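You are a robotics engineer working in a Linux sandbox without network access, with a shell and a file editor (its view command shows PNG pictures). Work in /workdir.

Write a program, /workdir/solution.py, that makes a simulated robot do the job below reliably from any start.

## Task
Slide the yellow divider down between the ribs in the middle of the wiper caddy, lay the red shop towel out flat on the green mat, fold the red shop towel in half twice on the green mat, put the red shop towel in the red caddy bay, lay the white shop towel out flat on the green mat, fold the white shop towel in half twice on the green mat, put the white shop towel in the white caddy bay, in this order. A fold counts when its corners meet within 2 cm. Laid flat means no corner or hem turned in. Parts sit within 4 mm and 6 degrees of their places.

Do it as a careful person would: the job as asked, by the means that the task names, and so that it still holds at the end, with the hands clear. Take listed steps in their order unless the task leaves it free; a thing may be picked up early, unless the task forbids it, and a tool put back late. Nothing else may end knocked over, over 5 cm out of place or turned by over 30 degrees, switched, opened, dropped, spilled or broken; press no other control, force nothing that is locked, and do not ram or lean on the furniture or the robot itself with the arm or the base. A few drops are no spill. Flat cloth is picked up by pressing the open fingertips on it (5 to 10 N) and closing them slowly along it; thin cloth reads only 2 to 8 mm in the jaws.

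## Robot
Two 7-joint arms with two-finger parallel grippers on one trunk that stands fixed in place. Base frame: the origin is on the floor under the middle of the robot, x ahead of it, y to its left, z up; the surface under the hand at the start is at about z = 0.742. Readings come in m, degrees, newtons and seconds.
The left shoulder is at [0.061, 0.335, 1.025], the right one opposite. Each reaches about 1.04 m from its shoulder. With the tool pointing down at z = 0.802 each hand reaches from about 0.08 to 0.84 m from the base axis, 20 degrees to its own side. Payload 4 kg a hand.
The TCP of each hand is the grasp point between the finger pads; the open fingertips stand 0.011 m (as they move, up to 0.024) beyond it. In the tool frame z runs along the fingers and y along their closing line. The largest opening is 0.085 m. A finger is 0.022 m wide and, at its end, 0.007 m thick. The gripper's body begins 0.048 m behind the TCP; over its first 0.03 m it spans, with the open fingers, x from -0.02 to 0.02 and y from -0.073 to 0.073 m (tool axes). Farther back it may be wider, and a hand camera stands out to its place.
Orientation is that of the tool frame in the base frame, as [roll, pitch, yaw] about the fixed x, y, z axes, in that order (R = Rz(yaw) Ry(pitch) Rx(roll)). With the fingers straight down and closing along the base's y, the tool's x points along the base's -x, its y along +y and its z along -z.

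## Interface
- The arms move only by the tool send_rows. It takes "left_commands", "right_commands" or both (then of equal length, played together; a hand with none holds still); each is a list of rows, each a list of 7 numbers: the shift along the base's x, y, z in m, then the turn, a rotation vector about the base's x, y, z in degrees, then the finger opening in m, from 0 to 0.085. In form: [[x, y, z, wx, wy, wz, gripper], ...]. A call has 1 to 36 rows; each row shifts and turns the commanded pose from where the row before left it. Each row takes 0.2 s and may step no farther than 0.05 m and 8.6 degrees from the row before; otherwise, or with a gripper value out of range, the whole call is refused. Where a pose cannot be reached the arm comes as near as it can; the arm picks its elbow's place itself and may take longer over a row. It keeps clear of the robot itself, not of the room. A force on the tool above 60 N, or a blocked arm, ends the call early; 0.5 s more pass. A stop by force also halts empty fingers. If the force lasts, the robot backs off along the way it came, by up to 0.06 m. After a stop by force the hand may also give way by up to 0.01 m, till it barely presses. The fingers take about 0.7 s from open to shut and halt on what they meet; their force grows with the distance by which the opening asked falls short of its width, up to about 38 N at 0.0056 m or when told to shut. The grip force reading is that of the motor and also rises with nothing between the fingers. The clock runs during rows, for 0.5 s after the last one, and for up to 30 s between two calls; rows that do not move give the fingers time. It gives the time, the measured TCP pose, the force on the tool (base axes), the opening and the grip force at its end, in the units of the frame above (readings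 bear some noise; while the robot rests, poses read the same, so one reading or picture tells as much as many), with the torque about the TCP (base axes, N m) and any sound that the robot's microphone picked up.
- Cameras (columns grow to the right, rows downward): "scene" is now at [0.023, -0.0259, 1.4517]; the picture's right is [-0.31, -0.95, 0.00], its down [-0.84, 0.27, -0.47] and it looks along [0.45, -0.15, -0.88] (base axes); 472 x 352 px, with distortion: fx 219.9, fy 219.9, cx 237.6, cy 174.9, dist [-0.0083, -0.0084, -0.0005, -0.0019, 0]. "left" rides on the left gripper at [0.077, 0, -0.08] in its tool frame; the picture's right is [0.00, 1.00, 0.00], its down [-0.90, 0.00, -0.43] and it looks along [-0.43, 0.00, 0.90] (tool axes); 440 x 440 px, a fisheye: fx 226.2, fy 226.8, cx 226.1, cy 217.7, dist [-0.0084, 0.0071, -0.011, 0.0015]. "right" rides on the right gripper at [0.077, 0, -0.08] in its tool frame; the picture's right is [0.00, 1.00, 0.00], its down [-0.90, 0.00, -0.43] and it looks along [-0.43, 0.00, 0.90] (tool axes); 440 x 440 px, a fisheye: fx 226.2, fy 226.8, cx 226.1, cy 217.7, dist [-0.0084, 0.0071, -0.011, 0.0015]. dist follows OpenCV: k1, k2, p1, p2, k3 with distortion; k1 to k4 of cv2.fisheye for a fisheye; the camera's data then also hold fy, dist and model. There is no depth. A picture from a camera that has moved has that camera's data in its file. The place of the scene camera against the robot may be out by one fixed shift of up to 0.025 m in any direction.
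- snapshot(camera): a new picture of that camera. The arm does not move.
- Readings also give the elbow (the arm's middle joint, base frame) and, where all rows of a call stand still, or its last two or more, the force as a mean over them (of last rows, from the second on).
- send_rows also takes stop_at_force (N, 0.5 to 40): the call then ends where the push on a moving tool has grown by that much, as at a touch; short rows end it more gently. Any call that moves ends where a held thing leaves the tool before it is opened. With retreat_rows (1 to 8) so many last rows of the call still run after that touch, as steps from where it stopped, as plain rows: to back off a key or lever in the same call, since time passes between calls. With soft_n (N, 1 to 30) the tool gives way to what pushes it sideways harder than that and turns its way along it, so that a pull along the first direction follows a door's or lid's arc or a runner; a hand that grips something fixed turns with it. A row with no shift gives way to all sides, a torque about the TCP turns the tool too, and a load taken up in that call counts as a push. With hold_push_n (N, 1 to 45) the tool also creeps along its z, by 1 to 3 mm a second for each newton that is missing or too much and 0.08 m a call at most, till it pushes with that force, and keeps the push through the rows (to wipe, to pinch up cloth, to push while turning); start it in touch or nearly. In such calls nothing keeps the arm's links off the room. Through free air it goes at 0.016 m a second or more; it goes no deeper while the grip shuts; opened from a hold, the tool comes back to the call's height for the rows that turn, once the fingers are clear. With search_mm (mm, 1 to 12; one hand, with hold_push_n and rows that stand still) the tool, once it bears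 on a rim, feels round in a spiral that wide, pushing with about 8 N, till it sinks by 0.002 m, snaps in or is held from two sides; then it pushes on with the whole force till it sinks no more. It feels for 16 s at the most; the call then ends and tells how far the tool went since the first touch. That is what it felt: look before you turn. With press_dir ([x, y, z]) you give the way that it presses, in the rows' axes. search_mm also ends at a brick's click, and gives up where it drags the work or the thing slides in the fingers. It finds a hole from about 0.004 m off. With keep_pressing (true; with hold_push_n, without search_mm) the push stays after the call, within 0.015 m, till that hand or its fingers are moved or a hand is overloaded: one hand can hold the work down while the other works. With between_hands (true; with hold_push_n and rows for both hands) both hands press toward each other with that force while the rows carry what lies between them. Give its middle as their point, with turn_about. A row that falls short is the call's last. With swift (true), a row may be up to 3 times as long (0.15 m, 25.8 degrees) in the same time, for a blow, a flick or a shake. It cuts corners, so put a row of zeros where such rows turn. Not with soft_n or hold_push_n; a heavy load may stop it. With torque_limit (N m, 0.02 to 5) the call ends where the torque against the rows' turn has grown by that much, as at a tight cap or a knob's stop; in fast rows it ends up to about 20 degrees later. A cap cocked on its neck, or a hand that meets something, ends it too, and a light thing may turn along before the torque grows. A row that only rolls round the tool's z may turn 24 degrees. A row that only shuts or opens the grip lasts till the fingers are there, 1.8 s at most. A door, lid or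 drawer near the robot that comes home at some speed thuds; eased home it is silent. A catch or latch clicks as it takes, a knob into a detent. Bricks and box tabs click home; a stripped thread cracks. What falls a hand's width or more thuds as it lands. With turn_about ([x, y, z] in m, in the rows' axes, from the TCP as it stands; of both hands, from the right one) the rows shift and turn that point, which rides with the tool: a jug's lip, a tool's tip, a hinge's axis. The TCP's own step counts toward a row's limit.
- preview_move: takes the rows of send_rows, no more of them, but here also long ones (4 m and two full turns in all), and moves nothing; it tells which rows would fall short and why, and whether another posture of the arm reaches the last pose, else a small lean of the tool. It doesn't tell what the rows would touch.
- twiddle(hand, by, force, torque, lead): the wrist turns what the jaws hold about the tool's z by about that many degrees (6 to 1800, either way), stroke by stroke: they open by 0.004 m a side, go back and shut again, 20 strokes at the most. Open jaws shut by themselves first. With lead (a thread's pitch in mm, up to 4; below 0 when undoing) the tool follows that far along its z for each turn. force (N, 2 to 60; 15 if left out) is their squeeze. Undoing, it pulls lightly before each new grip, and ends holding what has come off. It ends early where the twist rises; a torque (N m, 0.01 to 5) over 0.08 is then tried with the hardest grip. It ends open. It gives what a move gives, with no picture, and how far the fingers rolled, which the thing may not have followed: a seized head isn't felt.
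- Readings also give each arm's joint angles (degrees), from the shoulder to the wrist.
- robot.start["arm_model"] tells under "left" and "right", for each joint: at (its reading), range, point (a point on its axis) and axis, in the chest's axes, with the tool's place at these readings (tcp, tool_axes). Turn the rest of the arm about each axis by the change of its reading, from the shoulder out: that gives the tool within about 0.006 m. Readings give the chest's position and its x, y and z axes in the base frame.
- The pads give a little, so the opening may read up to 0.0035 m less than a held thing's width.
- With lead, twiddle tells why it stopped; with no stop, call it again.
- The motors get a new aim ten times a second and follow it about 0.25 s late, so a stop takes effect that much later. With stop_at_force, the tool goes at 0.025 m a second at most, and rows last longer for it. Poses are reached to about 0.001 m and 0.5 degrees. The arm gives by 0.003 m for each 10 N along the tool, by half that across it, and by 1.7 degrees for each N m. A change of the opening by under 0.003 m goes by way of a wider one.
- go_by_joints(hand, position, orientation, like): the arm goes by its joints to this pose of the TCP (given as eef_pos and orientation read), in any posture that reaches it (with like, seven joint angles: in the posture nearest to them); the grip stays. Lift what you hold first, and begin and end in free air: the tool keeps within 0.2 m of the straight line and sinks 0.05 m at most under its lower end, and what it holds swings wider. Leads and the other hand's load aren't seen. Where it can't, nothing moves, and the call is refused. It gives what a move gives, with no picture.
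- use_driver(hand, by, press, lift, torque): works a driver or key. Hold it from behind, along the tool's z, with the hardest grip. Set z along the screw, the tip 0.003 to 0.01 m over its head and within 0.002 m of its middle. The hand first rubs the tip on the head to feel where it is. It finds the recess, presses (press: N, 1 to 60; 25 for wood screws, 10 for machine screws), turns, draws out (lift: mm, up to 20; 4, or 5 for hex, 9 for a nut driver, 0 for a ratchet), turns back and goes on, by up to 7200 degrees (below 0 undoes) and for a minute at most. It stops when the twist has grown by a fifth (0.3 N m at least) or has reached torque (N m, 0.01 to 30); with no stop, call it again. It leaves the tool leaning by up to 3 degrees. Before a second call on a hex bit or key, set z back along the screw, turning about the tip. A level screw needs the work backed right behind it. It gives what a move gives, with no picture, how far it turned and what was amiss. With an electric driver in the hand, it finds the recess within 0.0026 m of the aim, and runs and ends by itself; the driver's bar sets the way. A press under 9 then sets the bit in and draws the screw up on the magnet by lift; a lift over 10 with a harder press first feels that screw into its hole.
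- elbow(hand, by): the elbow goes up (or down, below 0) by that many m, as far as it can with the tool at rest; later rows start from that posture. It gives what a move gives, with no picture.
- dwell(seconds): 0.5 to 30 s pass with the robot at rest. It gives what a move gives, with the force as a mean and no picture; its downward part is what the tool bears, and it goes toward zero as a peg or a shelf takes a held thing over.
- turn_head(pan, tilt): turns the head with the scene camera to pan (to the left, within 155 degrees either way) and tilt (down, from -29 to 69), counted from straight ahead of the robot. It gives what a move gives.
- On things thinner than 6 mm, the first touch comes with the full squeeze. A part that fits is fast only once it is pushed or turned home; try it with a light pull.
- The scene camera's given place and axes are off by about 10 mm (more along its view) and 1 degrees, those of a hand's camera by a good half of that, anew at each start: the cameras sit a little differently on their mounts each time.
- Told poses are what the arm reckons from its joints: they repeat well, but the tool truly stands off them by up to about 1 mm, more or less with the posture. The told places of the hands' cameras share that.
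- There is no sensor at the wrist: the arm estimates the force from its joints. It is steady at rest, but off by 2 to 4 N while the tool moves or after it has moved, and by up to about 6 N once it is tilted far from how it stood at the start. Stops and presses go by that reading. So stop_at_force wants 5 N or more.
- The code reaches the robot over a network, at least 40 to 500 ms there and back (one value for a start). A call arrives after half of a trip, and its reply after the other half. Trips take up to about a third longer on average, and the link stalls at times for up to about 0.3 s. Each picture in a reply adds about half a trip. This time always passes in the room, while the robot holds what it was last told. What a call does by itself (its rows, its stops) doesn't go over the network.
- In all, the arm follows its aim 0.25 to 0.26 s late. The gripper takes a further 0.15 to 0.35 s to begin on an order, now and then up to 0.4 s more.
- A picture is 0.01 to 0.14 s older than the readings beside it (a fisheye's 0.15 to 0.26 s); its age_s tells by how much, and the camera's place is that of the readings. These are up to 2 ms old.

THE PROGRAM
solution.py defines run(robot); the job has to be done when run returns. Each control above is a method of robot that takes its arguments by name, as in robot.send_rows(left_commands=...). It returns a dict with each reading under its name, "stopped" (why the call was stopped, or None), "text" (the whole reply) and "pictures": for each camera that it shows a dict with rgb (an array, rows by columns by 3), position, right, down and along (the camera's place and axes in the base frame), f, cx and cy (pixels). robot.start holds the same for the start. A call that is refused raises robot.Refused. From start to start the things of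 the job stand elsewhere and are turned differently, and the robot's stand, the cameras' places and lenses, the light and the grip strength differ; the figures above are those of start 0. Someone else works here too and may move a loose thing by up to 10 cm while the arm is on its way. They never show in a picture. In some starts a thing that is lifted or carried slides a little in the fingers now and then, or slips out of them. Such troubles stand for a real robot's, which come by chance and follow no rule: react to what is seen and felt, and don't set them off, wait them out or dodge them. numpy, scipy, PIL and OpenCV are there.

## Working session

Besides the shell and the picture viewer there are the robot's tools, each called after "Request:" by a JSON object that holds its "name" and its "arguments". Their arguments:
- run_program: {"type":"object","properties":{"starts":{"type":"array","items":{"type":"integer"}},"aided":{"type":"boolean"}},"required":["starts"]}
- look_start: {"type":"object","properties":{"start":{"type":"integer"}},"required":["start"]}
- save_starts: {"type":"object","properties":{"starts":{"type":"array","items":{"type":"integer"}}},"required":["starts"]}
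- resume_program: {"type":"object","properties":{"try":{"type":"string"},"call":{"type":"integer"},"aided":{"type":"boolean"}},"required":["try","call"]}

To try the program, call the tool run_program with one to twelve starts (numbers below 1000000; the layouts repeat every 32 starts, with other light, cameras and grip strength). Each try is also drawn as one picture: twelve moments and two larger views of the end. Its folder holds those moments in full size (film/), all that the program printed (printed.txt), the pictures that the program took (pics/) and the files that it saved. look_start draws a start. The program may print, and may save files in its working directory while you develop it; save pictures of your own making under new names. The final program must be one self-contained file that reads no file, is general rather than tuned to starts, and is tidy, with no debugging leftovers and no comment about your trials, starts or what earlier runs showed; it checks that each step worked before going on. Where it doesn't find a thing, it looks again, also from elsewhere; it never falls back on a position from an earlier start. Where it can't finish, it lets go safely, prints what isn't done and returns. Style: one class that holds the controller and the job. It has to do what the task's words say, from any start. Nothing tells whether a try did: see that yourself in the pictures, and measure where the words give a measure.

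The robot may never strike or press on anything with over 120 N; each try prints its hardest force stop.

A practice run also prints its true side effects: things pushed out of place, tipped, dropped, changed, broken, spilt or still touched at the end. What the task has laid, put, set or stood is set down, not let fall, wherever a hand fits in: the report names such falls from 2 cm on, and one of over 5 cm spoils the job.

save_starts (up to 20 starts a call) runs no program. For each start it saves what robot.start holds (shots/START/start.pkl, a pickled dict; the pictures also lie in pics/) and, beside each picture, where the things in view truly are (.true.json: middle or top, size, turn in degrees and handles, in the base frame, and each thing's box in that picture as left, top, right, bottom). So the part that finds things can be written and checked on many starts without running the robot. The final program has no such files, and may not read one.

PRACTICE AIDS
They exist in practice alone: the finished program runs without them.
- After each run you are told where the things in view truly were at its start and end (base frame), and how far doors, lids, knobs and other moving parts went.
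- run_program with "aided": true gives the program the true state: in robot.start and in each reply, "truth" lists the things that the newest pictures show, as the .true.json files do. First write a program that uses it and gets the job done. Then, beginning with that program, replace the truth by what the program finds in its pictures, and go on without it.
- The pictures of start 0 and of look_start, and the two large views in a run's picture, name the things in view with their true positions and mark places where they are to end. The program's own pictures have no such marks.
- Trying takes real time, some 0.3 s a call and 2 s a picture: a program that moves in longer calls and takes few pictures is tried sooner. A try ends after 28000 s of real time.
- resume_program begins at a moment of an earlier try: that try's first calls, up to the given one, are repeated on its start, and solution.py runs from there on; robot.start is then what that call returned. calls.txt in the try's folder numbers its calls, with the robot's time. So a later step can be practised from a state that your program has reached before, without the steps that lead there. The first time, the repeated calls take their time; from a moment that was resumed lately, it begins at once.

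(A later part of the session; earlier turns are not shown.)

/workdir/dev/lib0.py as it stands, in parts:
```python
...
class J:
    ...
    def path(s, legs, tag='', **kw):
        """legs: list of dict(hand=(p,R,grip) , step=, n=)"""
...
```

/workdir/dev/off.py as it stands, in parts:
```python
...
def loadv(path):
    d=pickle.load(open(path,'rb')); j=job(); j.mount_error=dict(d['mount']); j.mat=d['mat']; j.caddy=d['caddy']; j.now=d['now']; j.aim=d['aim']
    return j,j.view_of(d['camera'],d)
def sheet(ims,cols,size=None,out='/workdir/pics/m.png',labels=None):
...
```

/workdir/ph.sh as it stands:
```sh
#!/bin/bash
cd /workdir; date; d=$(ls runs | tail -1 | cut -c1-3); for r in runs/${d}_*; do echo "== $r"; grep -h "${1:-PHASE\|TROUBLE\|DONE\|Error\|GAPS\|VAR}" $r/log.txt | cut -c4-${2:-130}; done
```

Request:
{"name": "run_program", "arguments": {"starts": [0,1,7,15,17,10,2,3,9,14,5,13], "aided": true}}

```text
start 0: the program ran to its end; ended at 220 s after 80 calls; force stops 0; side effects: none; picture: runs/094_start0/film.png
truly, at the start (base frame, m): yellow divider middle [0.709, -0.208, 0.774], turned -84.0 degrees; red shop towel middle [0.43, 0.181, 0.754], its own corners [[0.352, 0.239, 0.746], [0.381, 0.156, 0.766], [0.532, 0.128, 0.741], [0.481, 0.27, 0.741]], 28% lying open; green mat top [0.483, -0.14, 0.742], turned -90.0 degrees; red caddy bay top [0.62, -0.475, 0.744], turned -90.0 degrees; white shop towel middle [0.657, 0.178, 0.751], its own corners [[0.567, 0.087, 0.741], [0.718, 0.078, 0.741], [0.767, 0.245, 0.741], [0.629, 0.257, 0.759]], 33% lying open; white caddy bay top [0.42, -0.475, 0.744], turned -90.0 degrees; wiper caddy middle [0.52, -0.475, 0.762], turned -90.0 degrees; divider rest middle [0.709, -0.208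, 0.751], turned -84.0 degrees
truly, at the end (base frame, m): yellow divider middle [0.709, -0.208, 0.774], turned -84.0 degrees; red shop towel middle [0.509, -0.104, 0.743], its own corners [[0.354, 0.031, 0.743], [0.368, -0.261, 0.743], [0.65, -0.238, 0.743], [0.643, 0.058, 0.743]], 94% lying open; green mat top [0.483, -0.14, 0.742], turned -90.0 degrees; red caddy bay top [0.62, -0.475, 0.744], turned -90.0 degrees; white shop towel middle [0.656, 0.175, 0.751], its own corners [[0.586, 0.057, 0.743], [0.718, 0.078, 0.741], [0.767, 0.245, 0.741], [0.628, 0.255, 0.76]], 36% lying open; white caddy bay top [0.42, -0.475, 0.744], turned -90.0 degrees; divider rest middle [0.709, -0.208, 0.751], turned -84.0 degrees; wiper caddy middle [0.52, -0.475, 0.762], turned -90.0 degrees

start 1: the program ran to its end; ended at 244 s after 103 calls; force stops 0; side effects: none; picture: runs/094_start1/film.png
truly, at the start (base frame, m): yellow divider middle [0.764, -0.128, 0.774], turned -91.0 degrees; red shop towel middle [0.404, 0.232, 0.754], its own corners [[0.333, 0.3, 0.747], [0.352, 0.215, 0.766], [0.497, 0.167, 0.741], [0.465, 0.313, 0.741]], 27% lying open; green mat top [0.483, -0.09, 0.742], turned -90.0 degrees; red caddy bay top [0.62, -0.425, 0.744], turned -90.0 degrees; white shop towel middle [0.653, 0.291, 0.751], its own corners [[0.562, 0.201, 0.741], [0.713, 0.191, 0.741], [0.751, 0.347, 0.741], [0.627, 0.369, 0.76]], 33% lying open; white caddy bay top [0.42, -0.425, 0.744], turned -90.0 degrees; wiper caddy middle [0.52, -0.425, 0.762], turned -90.0 degrees; divider rest middle [0.764, -0.128, 0.751], turned -91.0 degrees
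truly, at the end (base frame, m): yellow divider middle [0.764, -0.128, 0.774], turned -91.0 degrees; red shop towel middle [0.528, -0.136, 0.749], its own corners [[0.417, -0.136, 0.743], [0.467, -0.063, 0.744], [0.47, -0.049, 0.743], [0.451, -0.083, 0.743]], 28% lying open; green mat top [0.483, -0.09, 0.742], turned -90.0 degrees; red caddy bay top [0.62, -0.425, 0.744], turned -90.0 degrees; white shop towel middle [0.653, 0.291, 0.751], its own corners [[0.562, 0.201, 0.741], [0.713, 0.191, 0.741], [0.751, 0.347, 0.741], [0.627, 0.369, 0.76]], 33% lying open; white caddy bay top [0.42, -0.425, 0.744], turned -90.0 degrees; wiper caddy middle [0.52, -0.425, 0.762], turned -90.0 degrees; divider rest middle [0.764, -0.128, 0.751], turned -91.0 degrees

start 7: the program ran to its end; ended at 408 s after 142 calls; force stops 0; side effects: none; picture: runs/094_start7/film.png
truly, at the start (base frame, m): yellow divider middle [0.864, -0.214, 0.774], turned -97.0 degrees; red shop towel middle [0.503, 0.275, 0.754], its own corners [[0.449, 0.359, 0.749], [0.448, 0.271, 0.767], [0.577, 0.189, 0.741], [0.581, 0.339, 0.741]], 27% lying open; green mat top [0.583, -0.09, 0.742], turned -90.0 degrees; red caddy bay top [0.72, -0.425, 0.744], turned -90.0 degrees; white shop towel middle [0.78, 0.276, 0.751], its own corners [[0.687, 0.188, 0.741], [0.837, 0.175, 0.741], [0.879, 0.331, 0.741], [0.754, 0.355, 0.759]], 33% lying open; white caddy bay top [0.52, -0.425, 0.744], turned -90.0 degrees; wiper caddy middle [0.62, -0.425, 0.762], turned -90.0 degrees
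truly, at the end (base frame, m): yellow divider middle [0.864, -0.214, 0.774], turned -97.0 degrees; red shop towel middle [0.714, -0.428, 0.75], its own corners [[0.635, -0.359, 0.745], [0.654, -0.345, 0.745], [0.652, -0.359, 0.746], [0.649, -0.36, 0.746]], 25% lying open; green mat top [0.583, -0.09, 0.742], turned -90.0 degrees; red caddy bay top [0.72, -0.425, 0.744], turned -90.0 degrees; white shop towel middle [0.78, 0.276, 0.751], its own corners [[0.687, 0.188, 0.741], [0.837, 0.175, 0.741], [0.879, 0.331, 0.741], [0.754, 0.355, 0.759]], 33% lying open; white caddy bay top [0.52, -0.425, 0.744], turned -90.0 degrees; wiper caddy middle [0.62, -0.425, 0.762], turned -90.0 degrees; divider rest middle [0.864, -0.214, 0.751], turned -97.0 degrees

start 15: the program ran to its end; ended at 251 s after 106 calls; force stops 0; side effects: none; picture: runs/094_start15/film.png
truly, at the start (base frame, m): yellow divider middle [0.788, -0.224, 0.774], turned -115.0 degrees; red shop towel middle [0.486, 0.179, 0.754], its own corners [[0.413, 0.244, 0.747], [0.435, 0.159, 0.767], [0.582, 0.117, 0.741], [0.544, 0.263, 0.741]], 27% lying open; green mat top [0.533, -0.14, 0.742], turned -90.0 degrees; red caddy bay top [0.67, -0.475, 0.744], turned -90.0 degrees; white shop towel middle [0.759, 0.221, 0.751], its own corners [[0.714, 0.101, 0.742], [0.855, 0.154, 0.741], [0.826, 0.315, 0.741], [0.701, 0.283, 0.76]], 34% lying open; white caddy bay top [0.47, -0.475, 0.744], turned -90.0 degrees; wiper caddy middle [0.57, -0.475, 0.762], turned -90.0 degrees; divider rest middle [0.788, -0.224, 0.751], turned -115.0 degrees
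truly, at the end (base frame, m): yellow divider middle [0.788, -0.224, 0.774], turned -115.0 degrees; red shop towel middle [0.564, -0.063, 0.748], its own corners [[0.431, -0.021, 0.743], [0.452, -0.022, 0.743], [0.629, 0.008, 0.743], [0.595, 0.051, 0.743]], 38% lying open; green mat top [0.533, -0.14, 0.742], turned -90.0 degrees; red caddy bay top [0.67, -0.475, 0.744], turned -90.0 degrees; white shop towel middle [0.759, 0.221, 0.751], its own corners [[0.714, 0.101, 0.742], [0.855, 0.154, 0.741], [0.826, 0.315, 0.741], [0.701, 0.283, 0.76]], 34% lying open; white caddy bay top [0.47, -0.475, 0.744], turned -90.0 degrees; divider rest middle [0.788, -0.224, 0.751], turned -115.0 degrees; wiper caddy middle [0.57, -0.475, 0.762], turned -90.0 degrees

start 17: the program ran to its end; ended at 313 s after 117 calls; force stops 0; side effects: none; picture: runs/094_start17/film.png
truly, at the start (base frame, m): yellow divider middle [0.729, -0.026, 0.774], turned -102.0 degrees; red shop towel middle [0.368, 0.276, 0.754], its own corners [[0.304, 0.35, 0.747], [0.314, 0.262, 0.767], [0.454, 0.201, 0.741], [0.437, 0.351, 0.741]], 27% lying open; green mat top [0.483, -0.04, 0.742], turned -90.0 degrees; red caddy bay top [0.62, -0.375, 0.744], turned -90.0 degrees; white shop towel middle [0.674, 0.358, 0.751], its own corners [[0.612, 0.247, 0.741], [0.759, 0.279, 0.741], [0.752, 0.44, 0.741], [0.625, 0.428, 0.76]], 33% lying open; white caddy bay top [0.42, -0.375, 0.744], turned -90.0 degrees; wiper caddy middle [0.52, -0.375, 0.762], turned -90.0 degrees; divider rest middle [0.729, -0.026, 0.751], turned -102.0 degrees
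truly, at the end (base frame, m): yellow divider middle [0.729, -0.026, 0.774], turned -102.0 degrees; red shop towel middle [0.537, -0.084, 0.748], its own corners [[0.446, -0.02, 0.743], [0.494, 0.001, 0.745], [0.492, 0.008, 0.747], [0.46, -0.021, 0.743]], 29% lying open; green mat top [0.483, -0.04, 0.742], turned -90.0 degrees; red caddy bay top [0.62, -0.375, 0.744], turned -90.0 degrees; white shop towel middle [0.674, 0.358, 0.751], its own corners [[0.612, 0.247, 0.741], [0.759, 0.279, 0.741], [0.752, 0.44, 0.741], [0.625, 0.428, 0.76]], 33% lying open; white caddy bay top [0.42, -0.375, 0.744], turned -90.0 degrees; wiper caddy middle [0.52, -0.375, 0.762], turned -90.0 degrees; divider rest middle [0.729, -0.026, 0.751], turned -102.0 degrees

start 10: the program ran to its end; ended at 239 s after 103 calls; force stops 0; side effects: none; picture: runs/094_start10/film.png
truly, at the start (base frame, m): yellow divider middle [0.802, -0.153, 0.774], turned -82.0 degrees; red shop towel middle [0.48, 0.298, 0.754], its own corners [[0.418, 0.375, 0.747], [0.426, 0.287, 0.767], [0.563, 0.22, 0.741], [0.55, 0.37, 0.741]], 27% lying open; green mat top [0.533, -0.09, 0.742], turned -90.0 degrees; red caddy bay top [0.67, -0.425, 0.744], turned -90.0 degrees; white shop towel middle [0.709, 0.248, 0.751], its own corners [[0.618, 0.159, 0.741], [0.768, 0.147, 0.741], [0.807, 0.304, 0.741], [0.682, 0.332, 0.762]], 33% lying open; white caddy bay top [0.47, -0.425, 0.744], turned -90.0 degrees; wiper caddy middle [0.57, -0.425, 0.762], turned -90.0 degrees; divider rest middle [0.802, -0.153, 0.751], turned -82.0 degrees
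truly, at the end (base frame, m): yellow divider middle [0.802, -0.153, 0.774], turned -82.0 degrees; red shop towel middle [0.538, -0.086, 0.748], its own corners [[0.44, -0.026, 0.743], [0.5, -0.003, 0.744], [0.498, 0.005, 0.746], [0.459, -0.022, 0.743]], 28% lying open; green mat top [0.533, -0.09, 0.742], turned -90.0 degrees; red caddy bay top [0.67, -0.425, 0.744], turned -90.0 degrees; white shop towel middle [0.708, 0.245, 0.751], its own corners [[0.634, 0.133, 0.742], [0.768, 0.147, 0.741], [0.807, 0.304, 0.741], [0.68, 0.323, 0.76]], 36% lying open; white caddy bay top [0.47, -0.425, 0.744], turned -90.0 degrees; wiper caddy middle [0.57, -0.425, 0.762], turned -90.0 degrees; divider rest middle [0.802, -0.153, 0.751], turned -82.0 degrees

start 2: the program ran to its end; ended at 349 s after 155 calls; force stops 0; side effects: none; picture: runs/094_start2/film.png
truly, at the start (base frame, m): yellow divider middle [0.848, -0.038, 0.774], turned -89.0 degrees; red shop towel middle [0.525, 0.362, 0.754], its own corners [[0.45, 0.425, 0.747], [0.475, 0.34, 0.766], [0.622, 0.301, 0.741], [0.58, 0.447, 0.741]], 27% lying open; green mat top [0.583, -0.04, 0.742], turned -90.0 degrees; red caddy bay top [0.72, -0.375, 0.744], turned -90.0 degrees; white shop towel middle [0.758, 0.326, 0.751], its own corners [[0.697, 0.214, 0.742], [0.844, 0.247, 0.741], [0.828, 0.402, 0.74], [0.708, 0.394, 0.759]], 33% lying open; white caddy bay top [0.52, -0.375, 0.744], turned -90.0 degrees; wiper caddy middle [0.62, -0.375, 0.762], turned -90.0 degrees
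truly, at the end (base frame, m): yellow divider middle [0.848, -0.038, 0.774], turned -89.0 degrees; red shop towel middle [0.526, 0.36, 0.753], its own corners [[0.45, 0.425, 0.747], [0.475, 0.34, 0.767], [0.621, 0.285, 0.741], [0.58, 0.448, 0.741]], 28% lying open; green mat top [0.583, -0.04, 0.742], turned -90.0 degrees; red caddy bay top [0.72, -0.375, 0.744], turned -90.0 degrees; white shop towel middle [0.525, -0.145, 0.748], its own corners [[0.428, -0.083, 0.754], [0.453, -0.053, 0.744], [0.463, -0.082, 0.754], [0.469, -0.129, 0.75]], 29% lying open; white caddy bay top [0.52, -0.375, 0.744], turned -90.0 degrees; wiper caddy middle [0.62, -0.375, 0.762], turned -90.0 degrees; divider rest middle [0.848, -0.038, 0.751], turned -89.0 degrees

start 3: the program ran to its end; ended at 281 s after 105 calls; force stops 0; side effects: none; picture: runs/094_start3/film.png
truly, at the start (base frame, m): yellow divider middle [0.84, -0.081, 0.774], turned -69.0 degrees; red shop towel middle [0.538, 0.328, 0.754], its own corners [[0.468, 0.396, 0.746], [0.486, 0.31, 0.767], [0.632, 0.263, 0.741], [0.599, 0.41, 0.741]], 27% lying open; green mat top [0.583, -0.04, 0.742], turned -90.0 degrees; red caddy bay top [0.72, -0.375, 0.744], turned -90.0 degrees; white shop towel middle [0.779, 0.315, 0.751], its own corners [[0.72, 0.202, 0.741], [0.866, 0.238, 0.741], [0.857, 0.402, 0.741], [0.728, 0.383, 0.76]], 33% lying open; white caddy bay top [0.52, -0.375, 0.744], turned -90.0 degrees; wiper caddy middle [0.62, -0.375, 0.762], turned -90.0 degrees
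truly, at the end (base frame, m): yellow divider middle [0.84, -0.081, 0.774], turned -69.0 degrees; red shop towel middle [0.538, 0.326, 0.753], its own corners [[0.468, 0.397, 0.746], [0.486, 0.31, 0.767], [0.61, 0.231, 0.741], [0.599, 0.41, 0.741]], 28% lying open; green mat top [0.583, -0.04, 0.742], turned -90.0 degrees; red caddy bay top [0.72, -0.375, 0.744], turned -90.0 degrees; white shop towel middle [0.529, -0.09, 0.747], its own corners [[0.42, -0.036, 0.744], [0.451, -0.012, 0.743], [0.494, -0.008, 0.746], [0.482, -0.016, 0.748]], 31% lying open; white caddy bay top [0.52, -0.375, 0.744], turned -90.0 degrees; wiper caddy middle [0.62, -0.375, 0.762], turned -90.0 degrees; divider rest middle [0.84, -0.081, 0.751], turned -69.0 degrees

start 9: the program ran to its end; ended at 279 s after 105 calls; force stops 0; side effects: none; picture: runs/094_start9/film.png
truly, at the start (base frame, m): yellow divider middle [0.777, -0.09, 0.774], turned -87.0 degrees; red shop towel middle [0.486, 0.334, 0.754], its own corners [[0.401, 0.383, 0.747], [0.44, 0.304, 0.767], [0.593, 0.293, 0.741], [0.527, 0.427, 0.741]], 27% lying open; green mat top [0.533, -0.04, 0.742], turned -90.0 degrees; red caddy bay top [0.67, -0.375, 0.744], turned -90.0 degrees; white shop towel middle [0.725, 0.263, 0.751], its own corners [[0.642, 0.167, 0.741], [0.793, 0.169, 0.741], [0.83, 0.339, 0.741], [0.692, 0.339, 0.76]], 33% lying open; white caddy bay top [0.47, -0.375, 0.744], turned -90.0 degrees; wiper caddy middle [0.57, -0.375, 0.762], turned -90.0 degrees
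truly, at the end (base frame, m): yellow divider middle [0.777, -0.09, 0.774], turned -87.0 degrees; red shop towel middle [0.486, 0.333, 0.754], its own corners [[0.402, 0.384, 0.747], [0.439, 0.304, 0.767], [0.587, 0.272, 0.741], [0.527, 0.427, 0.741]], 28% lying open; green mat top [0.533, -0.04, 0.742], turned -90.0 degrees; red caddy bay top [0.67, -0.375, 0.744], turned -90.0 degrees; white shop towel middle [0.531, -0.084, 0.746], its own corners [[0.432, -0.035, 0.746], [0.464, -0.005, 0.743], [0.474, -0.005, 0.744], [0.47, -0.008, 0.744]], 30% lying open; white caddy bay top [0.47, -0.375, 0.744], turned -90.0 degrees; wiper caddy middle [0.57, -0.375, 0.762], turned -90.0 degrees; divider rest middle [0.777, -0.09, 0.751], turned -87.0 degrees

start 14: the program ran to its end; ended at 243 s after 91 calls; force stops 0; side effects: none; picture: runs/094_start14/film.png
truly, at the start (base frame, m): yellow divider middle [0.775, 0.025, 0.774], turned -104.0 degrees; red shop towel middle [0.444, 0.368, 0.754], its own corners [[0.36, 0.42, 0.747], [0.397, 0.34, 0.767], [0.549, 0.323, 0.741], [0.487, 0.46, 0.741]], 27% lying open; green mat top [0.533, 0.01, 0.742], turned -90.0 degrees; red caddy bay top [0.67, -0.325, 0.744], turned -90.0 degrees; white shop towel middle [0.734, 0.416, 0.751], its own corners [[0.71, 0.291, 0.741], [0.84, 0.365, 0.741], [0.785, 0.519, 0.741], [0.665, 0.467, 0.76]], 34% lying open; white caddy bay top [0.47, -0.325, 0.744], turned -90.0 degrees; wiper caddy middle [0.57, -0.325, 0.762], turned -90.0 degrees
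truly, at the end (base frame, m): yellow divider middle [0.775, 0.025, 0.774], turned -104.0 degrees; red shop towel middle [0.444, 0.368, 0.754], its own corners [[0.36, 0.42, 0.747], [0.397, 0.34, 0.767], [0.549, 0.323, 0.741], [0.487, 0.46, 0.741]], 27% lying open; green mat top [0.533, 0.01, 0.742], turned -90.0 degrees; red caddy bay top [0.67, -0.325, 0.744], turned -90.0 degrees; white shop towel middle [0.534, 0.019, 0.745], its own corners [[0.375, -0.129, 0.743], [0.672, -0.131, 0.743], [0.687, 0.153, 0.743], [0.399, 0.166, 0.747]], 94% lying open; white caddy bay top [0.47, -0.325, 0.744], turned -90.0 degrees; divider rest middle [0.775, 0.025, 0.751], turned -104.0 degrees; wiper caddy middle [0.57, -0.325, 0.762], turned -90.0 degrees

start 5: the program ran to its end; ended at 321 s after 137 calls; force stops 0; side effects: none; picture: runs/094_start5/film.png
truly, at the start (base frame, m): yellow divider middle [0.79, -0.019, 0.774], turned -86.0 degrees; red shop towel middle [0.454, 0.328, 0.754], its own corners [[0.39, 0.403, 0.747], [0.4, 0.315, 0.767], [0.539, 0.252, 0.741], [0.523, 0.401, 0.741]], 27% lying open; green mat top [0.533, -0.04, 0.742], turned -90.0 degrees; red caddy bay top [0.67, -0.375, 0.744], turned -90.0 degrees; white shop towel middle [0.745, 0.324, 0.751], its own corners [[0.643, 0.249, 0.741], [0.788, 0.216, 0.741], [0.852, 0.365, 0.741], [0.729, 0.408, 0.76]], 33% lying open; white caddy bay top [0.47, -0.375, 0.744], turned -90.0 degrees; wiper caddy middle [0.57, -0.375, 0.762], turned -90.0 degrees; divider rest middle [0.79, -0.019, 0.751], turned -86.0 degrees
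truly, at the end (base frame, m): yellow divider middle [0.79, -0.019, 0.774], turned -86.0 degrees; red shop towel middle [0.454, 0.328, 0.754], its own corners [[0.39, 0.403, 0.747], [0.4, 0.315, 0.767], [0.539, 0.252, 0.741], [0.523, 0.401, 0.741]], 27% lying open; green mat top [0.533, -0.04, 0.742], turned -90.0 degrees; red caddy bay top [0.67, -0.375, 0.744], turned -90.0 degrees; white shop towel middle [0.531, -0.133, 0.748], its own corners [[0.436, -0.06, 0.747], [0.464, -0.057, 0.745], [0.484, -0.051, 0.746], [0.495, -0.071, 0.746]], 28% lying open; white caddy bay top [0.47, -0.375, 0.744], turned -90.0 degrees; wiper caddy middle [0.57, -0.375, 0.762], turned -90.0 degrees; divider rest middle [0.79, -0.019, 0.751], turned -86.0 degrees

start 13: the program ran to its end; ended at 257 s after 113 calls; force stops 0; side effects: none; picture: runs/094_start13/film.png
truly, at the start (base frame, m): yellow divider middle [0.758, -0.046, 0.774], turned -86.0 degrees; red shop towel middle [0.487, 0.326, 0.754], its own corners [[0.403, 0.378, 0.746], [0.44, 0.297, 0.767], [0.594, 0.284, 0.741], [0.53, 0.418, 0.741]], 28% lying open; green mat top [0.533, -0.04, 0.742], turned -90.0 degrees; red caddy bay top [0.67, -0.375, 0.744], turned -90.0 degrees; white shop towel middle [0.719, 0.283, 0.751], its own corners [[0.658, 0.171, 0.742], [0.804, 0.204, 0.741], [0.796, 0.366, 0.741], [0.67, 0.352, 0.759]], 33% lying open; white caddy bay top [0.47, -0.375, 0.744], turned -90.0 degrees; wiper caddy middle [0.57, -0.375, 0.762], turned -90.0 degrees; divider rest middle [0.758, -0.046, 0.751], turned -86.0 degrees
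truly, at the end (base frame, m): yellow divider middle [0.758, -0.046, 0.774], turned -86.0 degrees; red shop towel middle [0.487, 0.325, 0.753], its own corners [[0.403, 0.378, 0.746], [0.44, 0.297, 0.767], [0.589, 0.263, 0.741], [0.53, 0.418, 0.741]], 28% lying open; green mat top [0.533, -0.04, 0.742], turned -90.0 degrees; red caddy bay top [0.67, -0.375, 0.744], turned -90.0 degrees; white shop towel middle [0.524, -0.103, 0.755], its own corners [[0.441, -0.063, 0.744], [0.498, -0.046, 0.743], [0.499, -0.05, 0.744], [0.475, -0.063, 0.745]], 26% lying open; white caddy bay top [0.47, -0.375, 0.744], turned -90.0 degrees; wiper caddy middle [0.57, -0.375, 0.762], turned -90.0 degrees; divider rest middle [0.758, -0.046, 0.751], turned -86.0 degrees
```

```bash
cd /workdir && ./ph.sh 'PHASE F\|PHASE pinched\|PHASE taken\|PHASE relaid\|PHASE stowed\|TROUBLE\|Error\|VAR\|hem_ahead' 250 | sed "s/PHASE //; s/VAR {'SET.*'hang'/VAR hang/; s/'turns.*}},//" | cut -c1-140
```

```text
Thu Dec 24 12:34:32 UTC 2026
== runs/094_start0
VAR hang: (27.0, 6.0),  'PULL_BACK': 0.012, 'HEM_INSET': 0.01}
TROUBLE in set_skew the red towel no longer lay flat
TROUBLE in fold_once the red towel no longer lay flat
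 raise RuntimeError(f"the {colour} towel no longer lay flat")
timeError: the red towel no longer lay flat
== runs/094_start1
VAR hang: (27.0, -8.0),  'PULL_BACK': 0.012, 'HEM_INSET': 0.01}
F1 max 5 x [ -8  -7   8   6] y [-148 -148 150 147] z [  7   2   1   1] at [447 -59] top 0.765 0.51 gap 85.1 85.1
pinchedright max 287 x [ -3  -4   3   4] y [-139 -143 144 139] z [  5   1   1   2] at [466 -62] top 0.765 0.44 gap 45.2 1.7
] shoot left hem_ahead
>> hem_ahead([ 0.4365 -0.0587], [ 0.9983 -0.0579]) = 0.0239
pinchedleft max 255 x [  9   9  -7 -11] y [-124 -128 126 126] z [  5   2   1   2] at [459 -75] top 0.769 0.4 gap 1.7 1.7
F2 max 39 x [  2  12  -2 -12] y [  1  20 -10 -12] z [  1   1   1   1] at [468 -33] top 0.784 0.27 gap 85.1 85.1
VAR grip (0.04, 0.007, 5.0, 14, 0.012, 1.0)
taken max 53 x [  4  16  -2 -18] y [  4  22  -8 -19] z [  2   1   1   1] at [468 -27] top 0.784 0.26 gap 85.1 2.3
relaid max 102 x [ 16  19  -0 -34] y [ 20  34  -0 -53] z [  2   1   1   1] at [451 -83] top 0.779 0.28 gap 85.1 84.8
== runs/094_start10
VAR hang: (27.0, -8.0),  'PULL_BACK': 0.012, 'HEM_INSET': 0.012}
F1 max 5 x [ -8  -4   6   5] y [-149 -151 148 153] z [  1   1   1   2] at [446 -58] top 0.755 0.52 gap 85.2 85.2
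pinchedright max 302 x [  5   4  -5  -3] y [-148 -150 147 152] z [  2   1   1   1] at [472 -64] top 0.762 0.46 gap 45.1 1.9
] shoot left hem_ahead
>> hem_ahead([ 0.437  -0.0553], [ 0.9964 -0.0848]) = 0.0239
pinchedleft max 268 x [ 14  13 -11 -16] y [-131 -133 130 133] z [  2   1   1   2] at [465 -73] top 0.767 0.43 gap 2.4 1.9
F2 max 66 x [ 26  24 -15 -34] y [  8  16 -10 -14] z [  2   4   1   1] at [474 -12] top 0.767 0.28 gap 85.2 84.7
== runs/094_start13
VAR hang: (27.0, -8.0),  'PULL_BACK': 0.012, 'HEM_INSET': 0.012}
F1 max 14 x [ -3  -1   5  -2] y [-154 -140 148 145] z [  1   1   1   1] at [442 -47] top 0.754 0.52 gap 85.3 84.8
pinchedright max 299 x [  3   1   0  -5] y [-149 -142 150 141] z [  1   1   2   2] at [462 -48] top 0.769 0.47 gap 45.1 1.9
] shoot left hem_ahead
>> hem_ahead([ 0.4386 -0.0518], [0.9952 0.0977]) = 0.0165
pinchedleft max 243 x [  2   3  -0  -4] y [-119 -113 124 107] z [  1   1   1   1] at [442 -48] top 0.778 0.42 gap 2.7 1.9
F2 max 31 x [-13  -5  11   8] y [-10   4  10  -4] z [  4   3   2   4] at [443 -24] top 0.765 0.27 gap 84.8 85.3
VAR grip (0.04, 0.007, 5.0, 14, 0.012, 1.0)
taken max 30 x [-14  -5  11   7] y [ -8   6   9  -7] z [  5   3   2   3] at [445 -15] top 0.763 0.27 gap 84.8 1.9
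relaid max 59 x [-37  20  21  -3] y [ -8  10   6  -8] z [  2   1   2   3] at [478 -56] top 0.787 0.26 gap 84.8 85.3
== runs/094_start14
VAR hang: (27.0, -8.0),  'PULL_BACK': 0.006, 'HEM_INSET': 0.01}
 if s.robot.t > LIMIT and name in ('hang_and_lay', 'drag', 'shake_out', 'insert_divider'): raise TimeoutError
eoutError
== runs/094_start15
VAR hang: (27.0, -8.0),  'PULL_BACK': 0.006, 'HEM_INSET': 0.01}
F1 max 13 x [ -4  -4  10  -2] y [-152 -148 150 149] z [  3   2   1   2] at [442 -111] top 0.758 0.51 gap 85.3 85.3
pinchedright max 299 x [ -2  -4   8  -1] y [-150 -148 149 148] z [  3   2   1   2] at [456 -112] top 0.768 0.46 gap 45.2 1.5
] shoot left hem_ahead
>> hem_ahead([ 0.4352 -0.1119], [ 0.9994 -0.034 ]) = 0.0180
pinchedleft max 250 x [ -0   0   6  -6] y [-123 -124 126 121] z [  3   3   1   2] at [442 -115] top 0.773 0.43 gap 8.0 1.5
F2 max 200 x [-75 102  68 -96] y [-26   4  47 -25] z [  1   1   1   1] at [527   4] top 0.777 0.38 gap 85.3 85.3
== runs/094_start17
VAR hang: (27.0, 6.0),  'PULL_BACK': 0.012, 'HEM_INSET': 0.012}
F1 max 10 x [ -4   5   2  -2] y [-148 -153 148 153] z [  2   1   1   1] at [440 -35] top 0.756 0.52 gap 85.1 84.7
pinchedright max 303 x [  1   7  -3  -5] y [-148 -151 147 152] z [  2   1   1   1] at [458 -37] top 0.757 0.47 gap 45.2 2.5
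0] shoot left hem_ahead
>> hem_ahead([ 0.4341 -0.0334], [ 0.9989 -0.0476]) = 0.0165
pinchedleft max 274 x [ 16  20 -14 -20] y [-134 -136 134 136] z [  2   1   1   2] at [462 -48] top 0.764 0.43 gap 2.9 2.1
F2 max 54 x [ 21  19 -13 -27] y [  9  16 -13 -12] z [  3   5   1   1] at [473  -8] top 0.769 0.29 gap 85.1 84.7
== runs/094_start2
VAR hang: (27.0, 6.0),  'PULL_BACK': 0.012, 'HEM_INSET': 0.01}
F1 max 6 x [  2  -0  -1  -0] y [-149 -148 146 151] z [  2   1   4   7] at [440 -51] top 0.754 0.51 gap 85.1 84.8
pinchedright max 295 x [  7   3  -7  -3] y [-146 -148 148 146] z [  2   1   4   7] at [458 -52] top 0.766 0.47 gap 45.2 1.6
] shoot left hem_ahead
>> hem_ahead([ 0.4369 -0.0498], [0.998  0.0631]) = 0.0144
pinchedleft max 246 x [  4   1  -6   0] y [-123 -119 120 123] z [  1   1   4   6] at [441 -52] top 0.78 0.42 gap 1.6 1.6
F2 max 26 x [-14  -2   4  10] y [ -8  12  -5   1] z [  1   3   6   5] at [450 -19] top 0.777 0.26 gap 84.8 85.1
VAR grip (0.04, 0.007, 5.0, 14, 0.012, 1.0)
taken max 24 x [-14   0   4   9] y [ -6  12  -4  -2] z [  1   4   6   6] at [455 -12] top 0.768 0.25 gap 84.8 2.3
relaid max 31 x [-14  -0   6   8] y [ -7  21  -9  -6] z [  1   3   7   9] at [450 -71] top 0.762 0.28 gap 84.8 85.1
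VAR grip (0.07, 0.008, 3.0, 14, 0.012, 1.0)
taken max 34 x [-13   0   4   9] y [ -6  24 -10  -8] z [  1   3   9   9] at [444 -76] top 0.777 0.23 gap 84.8 3.6
relaid max 32 x [-16  -8   8  15] y [ -2  17  -9  -5] z [  1   4  11   9] at [444 -89] top 0.766 0.28 gap 84.8 85.1
VAR grip (0.05, 0.008, 8.0, 10, 0.012, 1.0)
taken max 39 x [-16  -6   8  15] y [  0  20  -8 -12] z [  2   4  11   9] at [445 -70] top 0.773 0.27 gap 84.8 2.3
relaid max 44 x [-24  -0  10  16] y [ -2  24  -4 -18] z [  4   6  10   8] at [456 -66] top 0.776 0.29 gap 84.8 85.1
VAR grip (0.04, 0.007, 1.5, 14, 0.025, 1.1)
taken max 56 x [-24   0  10  14] y [  2  27  -2 -27] z [  5   5  11   7] at [454 -67] top 0.774 0.27 gap 84.8 2.0
relaid max 78 x [-25  -0  10  16] y [  4  34   5 -42] z [ 12   2  12   8] at [453 -87] top 0.775 0.29 gap 84.8 85.1
== runs/094_start3
VAR hang: (27.0, -8.0),  'PULL_BACK': 0.012, 'HEM_INSET': 0.01}
F1 max 13 x [ -5  -3  10  -3] y [-154 -145 151 148] z [  1   1   1   1] at [445 -45] top 0.762 0.51 gap 85.3 85.3
pinchedright max 303 x [ -6  -6  13  -1] y [-153 -144 149 148] z [  1   1   1   1] at [468 -45] top 0.762 0.47 gap 45.2 2.4
] shoot left hem_ahead
>> hem_ahead([ 0.4416 -0.049 ], [0.9964 0.0848]) = 0.0174
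pinchedleft max 256 x [-16  -5  16   4] y [-127 -125 127 124] z [  1   1   1   1] at [455 -39] top 0.772 0.42 gap 7.2 2.4
F2 max 79 x [-42 -11  32  20] y [-18   6  10   2] z [  2   1   4   6] at [462 -18] top 0.769 0.31 gap 85.3 85.3
== runs/094_start5
VAR hang: (27.0, 6.0),  'PULL_BACK': 0.012, 'HEM_INSET': 0.012}
F1 max 6 x [ -2   1   2  -0] y [-151 -146 146 150] z [  1   1   1   2] at [440 -49] top 0.755 0.52 gap 85.3 85.3
pinchedright max 299 x [ -1  -1   2   1] y [-150 -145 145 149] z [  1   1   1   2] at [464 -46] top 0.762 0.46 gap 45.2 2.0
] shoot left hem_ahead
>> hem_ahead([ 0.4373 -0.0504], [0.9968 0.0803]) = 0.0250
pinchedleft max 239 x [ -4   2   2   0] y [-118 -117 121 114] z [  1   1   1   1] at [448 -50] top 0.773 0.41 gap 3.1 2.0
F2 max 26 x [-16  -2   8   9] y [ -4  -0   4   0] z [  1   4   3   4] at [447 -24] top 0.765 0.27 gap 85.3 85.3
VAR grip (0.055, 0.008, 3.5, 14, 0.012, 1.0)
taken max 30 x [-17  -1   9   8] y [ -6   2   8  -4] z [  1   4   4   4] at [450 -16] top 0.785 0.22 gap 85.3 2.4
relaid max 43 x [-26   5  17   5] y [  1   1   7 -10] z [  2   3   4   3] at [460 -60] top 0.775 0.28 gap 85.3 84.7
VAR grip (0.04, 0.007, 5.0, 14, 0.012, 1.0)
taken max 47 x [-29   4  18   8] y [  4   5   9 -18] z [  2   4   4   4] at [465 -53] top 0.77 0.27 gap 85.3 2.4
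relaid max 60 x [-34  -6  14  25] y [ -0   3   9 -11] z [  5   3   4   4] at [470 -60] top 0.775 0.28 gap 85.3 85.3
== runs/094_start7
VAR hang: (27.0, 6.0),  'PULL_BACK': 0.006, 'HEM_INSET': 0.01}
F1 max 5 x [ -7  -3   7   3] y [-149 -150 148 151] z [  1   1   1   2] at [446 -62] top 0.759 0.52 gap 85.1 84.7
pinchedright max 300 x [ -0   1  -0  -0] y [-148 -150 146 150] z [  2   1   1   2] at [472 -64] top 0.762 0.46 gap 45.2 1.9
] shoot left hem_ahead
>> hem_ahead([ 0.4381 -0.0603], [ 0.9981 -0.0621]) = 0.0209
pinchedleft max 270 x [  2   2  -2  -2] y [-132 -133 129 137] z [  2   1   1   2] at [468 -67] top 0.768 0.42 gap 2.3 1.9
F2 max 23 x [  5   9  -1 -14] y [ -7   1   3   3] z [  1   1   1   1] at [476  -8] top 0.768 0.26 gap 85.1 85.1
VAR grip (0.07, 0.008, 3.0, 14, 0.012, 1.0)
taken max 23 x [  6  10  -2 -14] y [ -8   2   2   4] z [  1   1   1   1] at [474  -8] top 0.789 0.21 gap 85.1 3.0
relaid max 20 x [  6   6   0 -13] y [ -4   0   2   2] z [  1   1   2   1] at [455 -71] top 0.78 0.24 gap 85.1 85.1
VAR grip (0.05, 0.008, 8.0, 10, 0.012, 1.0)
taken max 19 x [  6   6   0 -12] y [ -4   0   2   2] z [  1   1   1   1] at [452 -74] top 0.785 0.21 gap 85.1 3.0
relaid max 19 x [  2   7   2 -12] y [ -4  -1   2   2] z [  1   1   1   1] at [455 -76] top 0.781 0.24 gap 85.1 85.1
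VAR grip (0.04, 0.007, 1.5, 14, 0.025, 1.1)
taken max 21 x [  4   8   1 -13] y [ -3   0   1   1] z [  1   1   1   1] at [452 -75] top 0.775 0.22 gap 85.1 3.0
stowed max 24 x [  6   4   2 -12] y [ 11  -3  -4  -3] z [  3   4   4   3] at [648 -356] top 0.773 0.25 gap 85.1 85.1
== runs/094_start9
VAR hang: (27.0, 6.0),  'PULL_BACK': 0.006, 'HEM_INSET': 0.01}
F1 max 3 x [  0   1   0  -1] y [-150 -148 148 150] z [  1   1   1   1] at [440 -48] top 0.753 0.52 gap 84.8 85.2
pinchedright max 300 x [ -0  -0   1  -0] y [-150 -147 147 150] z [  1   1   1   1] at [464 -45] top 0.76 0.46 gap 44.9 1.9
] shoot left hem_ahead
>> hem_ahead([ 0.4359 -0.0479], [0.9977 0.0684]) = 0.0194
pinchedleft max 255 x [-10  -4   8   7] y [-124 -128 126 127] z [  1   1   1   2] at [454 -41] top 0.764 0.43 gap 2.9 1.9
F2 max 52 x [-28   4  14  10] y [-22   8   8   5] z [  4   1   2   2] at [460 -13] top 0.76 0.3 gap 84.8 85.2
```

```bash
cd /workdir && cat > /tmp/t.py <<'EOF'
import sys; sys.path.insert(0,'dev')
from off import *
ims=[];lab=[]
for s in (1,10,7,2,5,9):
    r=f'runs/094_start{s}'
    for pat in ('left_hem_ahead','left_squeeze'):
        j,v=loadv(glob.glob(r+f'/v*{pat}.pkl')[0]); ims.append(v['rgb'][130:300,90:360]); lab.append(f'{s} {pat}')
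    fs=sorted(glob.glob(r+'/v*left_note.pkl')); j,v=loadv(fs[1]); ims.append(v['rgb'][130:300,90:360]); lab.append('pinched')
    fs=sorted(glob.glob(r+'/v*right_note.pkl')); j,v=loadv(fs[0]); ims.append(v['rgb'][60:287,40:400]); lab.append('hanging')
sheet(ims,4,size=420,labels=lab)
EOF
python3 /tmp/t.py
```

```text
(no output)
```

View /workdir/pics/m.png

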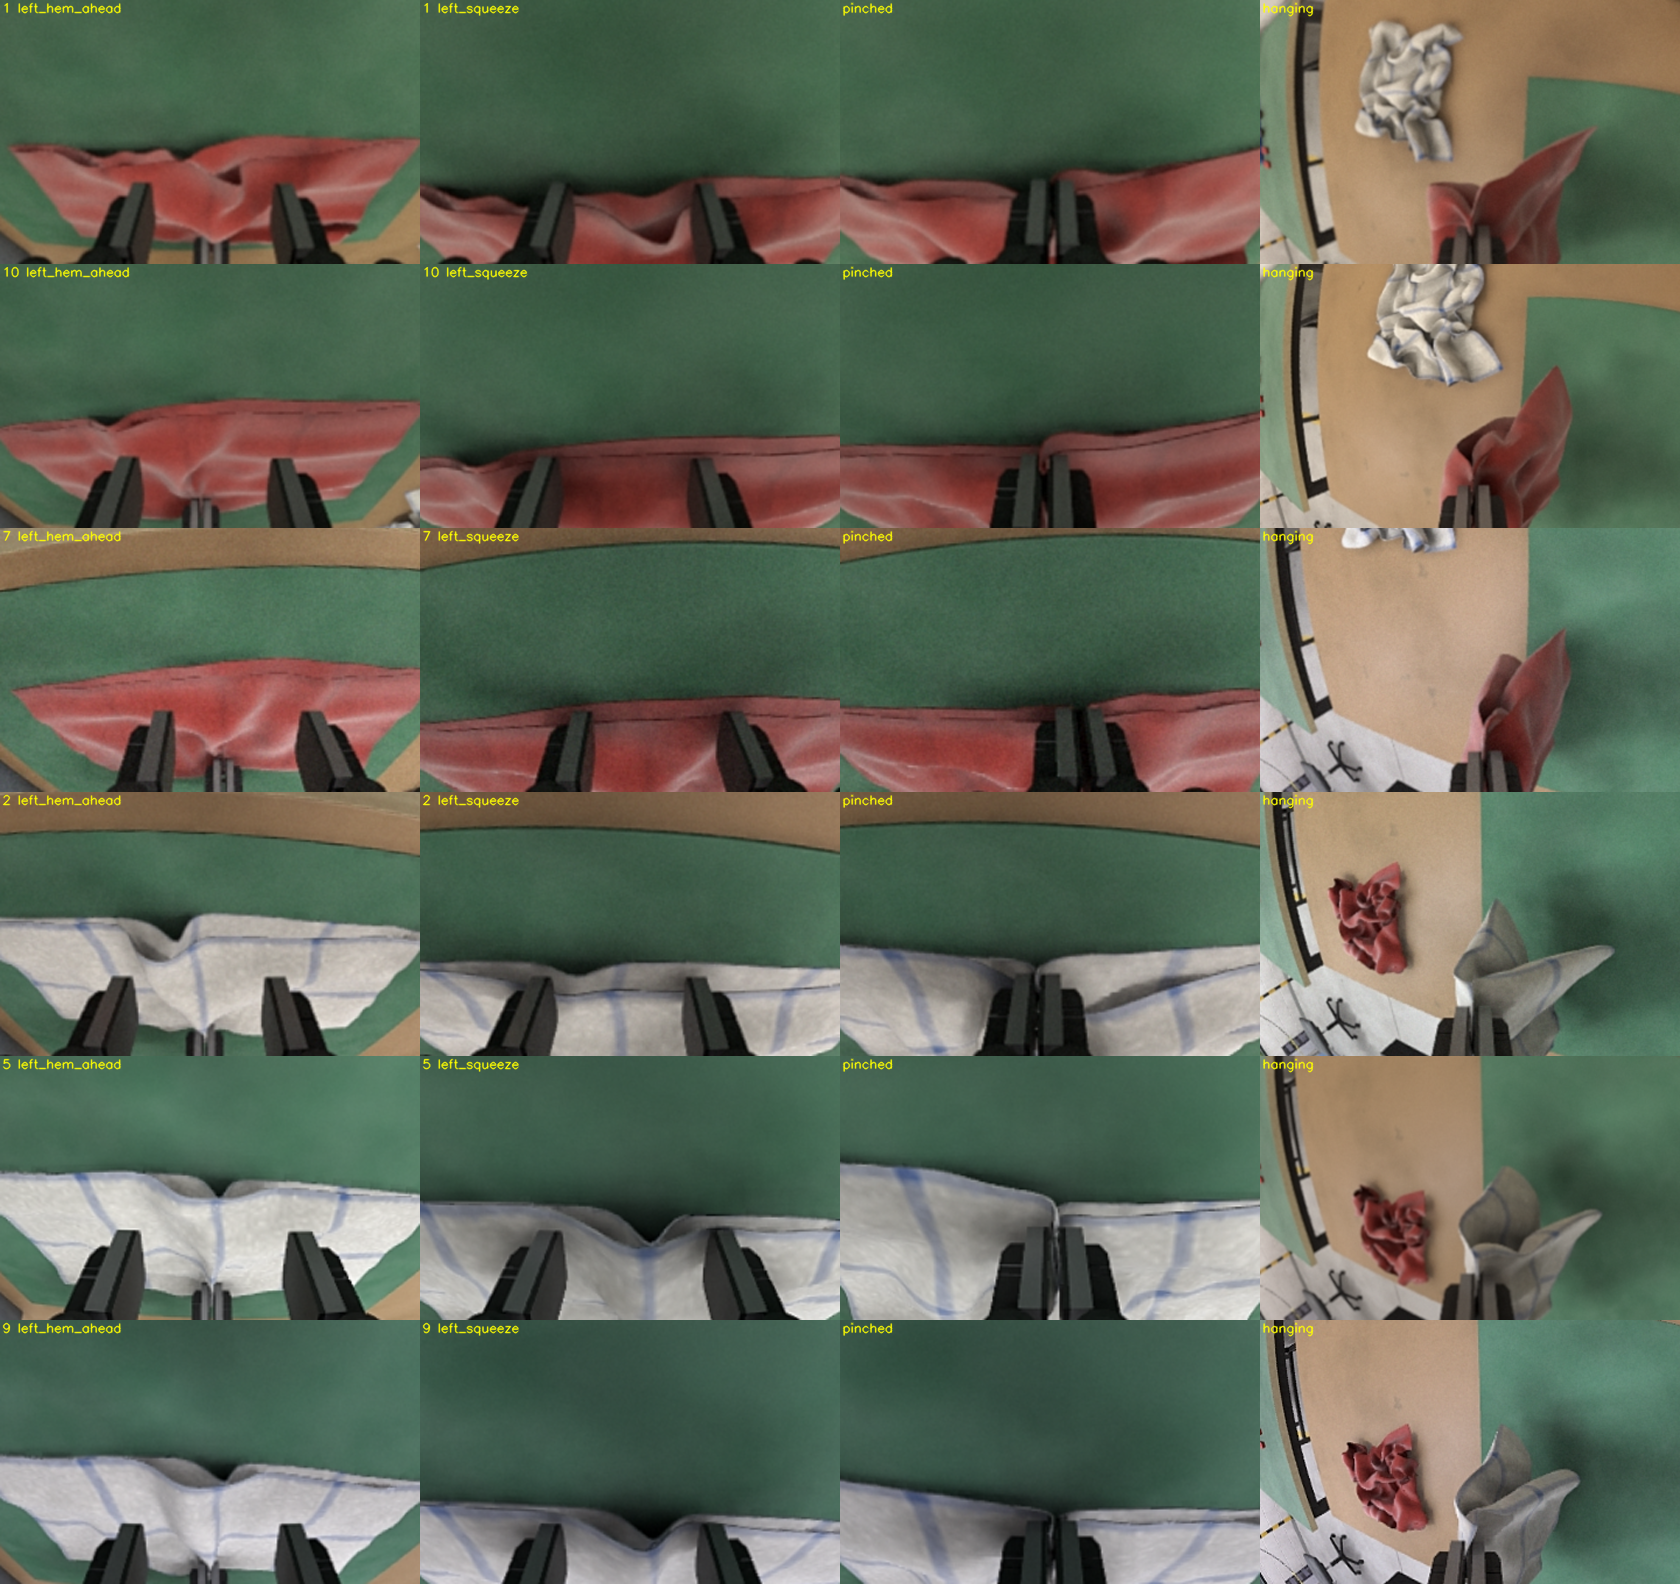

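```bash
cd /workdir && ls -d src_v*; for d in $(ls runs | cut -c1-3 | sort -u | awk '$1>=55'); do n=$(ls -d runs/${d}_* | wc -l); echo -n "$d ($n): "; grep -h 'PHASE F2' runs/${d}_*/log.txt 2>/dev/null | sed 's/.*max \([0-9]*\).*/\1/' | cut -c1-6 | tr '\n' ' '; echo; done
```

```text
src_v1
src_v10
src_v11
src_v12
src_v13
src_v14
src_v15
src_v16
src_v17
src_v18
src_v2
src_v3
src_v4
src_v5
src_v6
src_v7
src_v8
src_v9
055 (1): 37 
056 (1): 25 
057 (1): 
058 (1): 17 
059 (1): 17 16 
060 (1): 17 
061 (1): 17 14 
062 (1): 14 
063 (1): 14 
064 (1): 17 
065 (1): 17 
066 (1): 
067 (1): 14 
068 (1): 47 
069 (1): 16 
070 (12): 61 11 120 35 57 35 102 69 155 52 166 19 41 
071 (1): 29 
072 (12): 29 142 100 110 150 100 103 45 148 96 86 
073 (1): 242 
074 (1): 145 
075 (1): 52 
076 (1): 
077 (1): 112 
078 (1): 
079 (1): 
080 (1): 60 
081 (1): 177 
082 (1): 11 
083 (12): 187 192 18 152 20 175 236 210 88 37 125 70 
084 (1): 182 
085 (1): 36 
086 (12): 68 57 28 66 263 117 16 163 175 162 74 239 
087 (12): 158 52 31 36 23 50 72 43 33 
088 (1): 
089 (1): 225 
090 (12): 27 48 27 35 17 34 31 20 53 20 
091 (12): 17 20 240 21 18 130 20 17 190 
092 (1): 18 
093 (12): 193 
094 (12): 39 66 31 200 54 26 79 26 23 52 
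```

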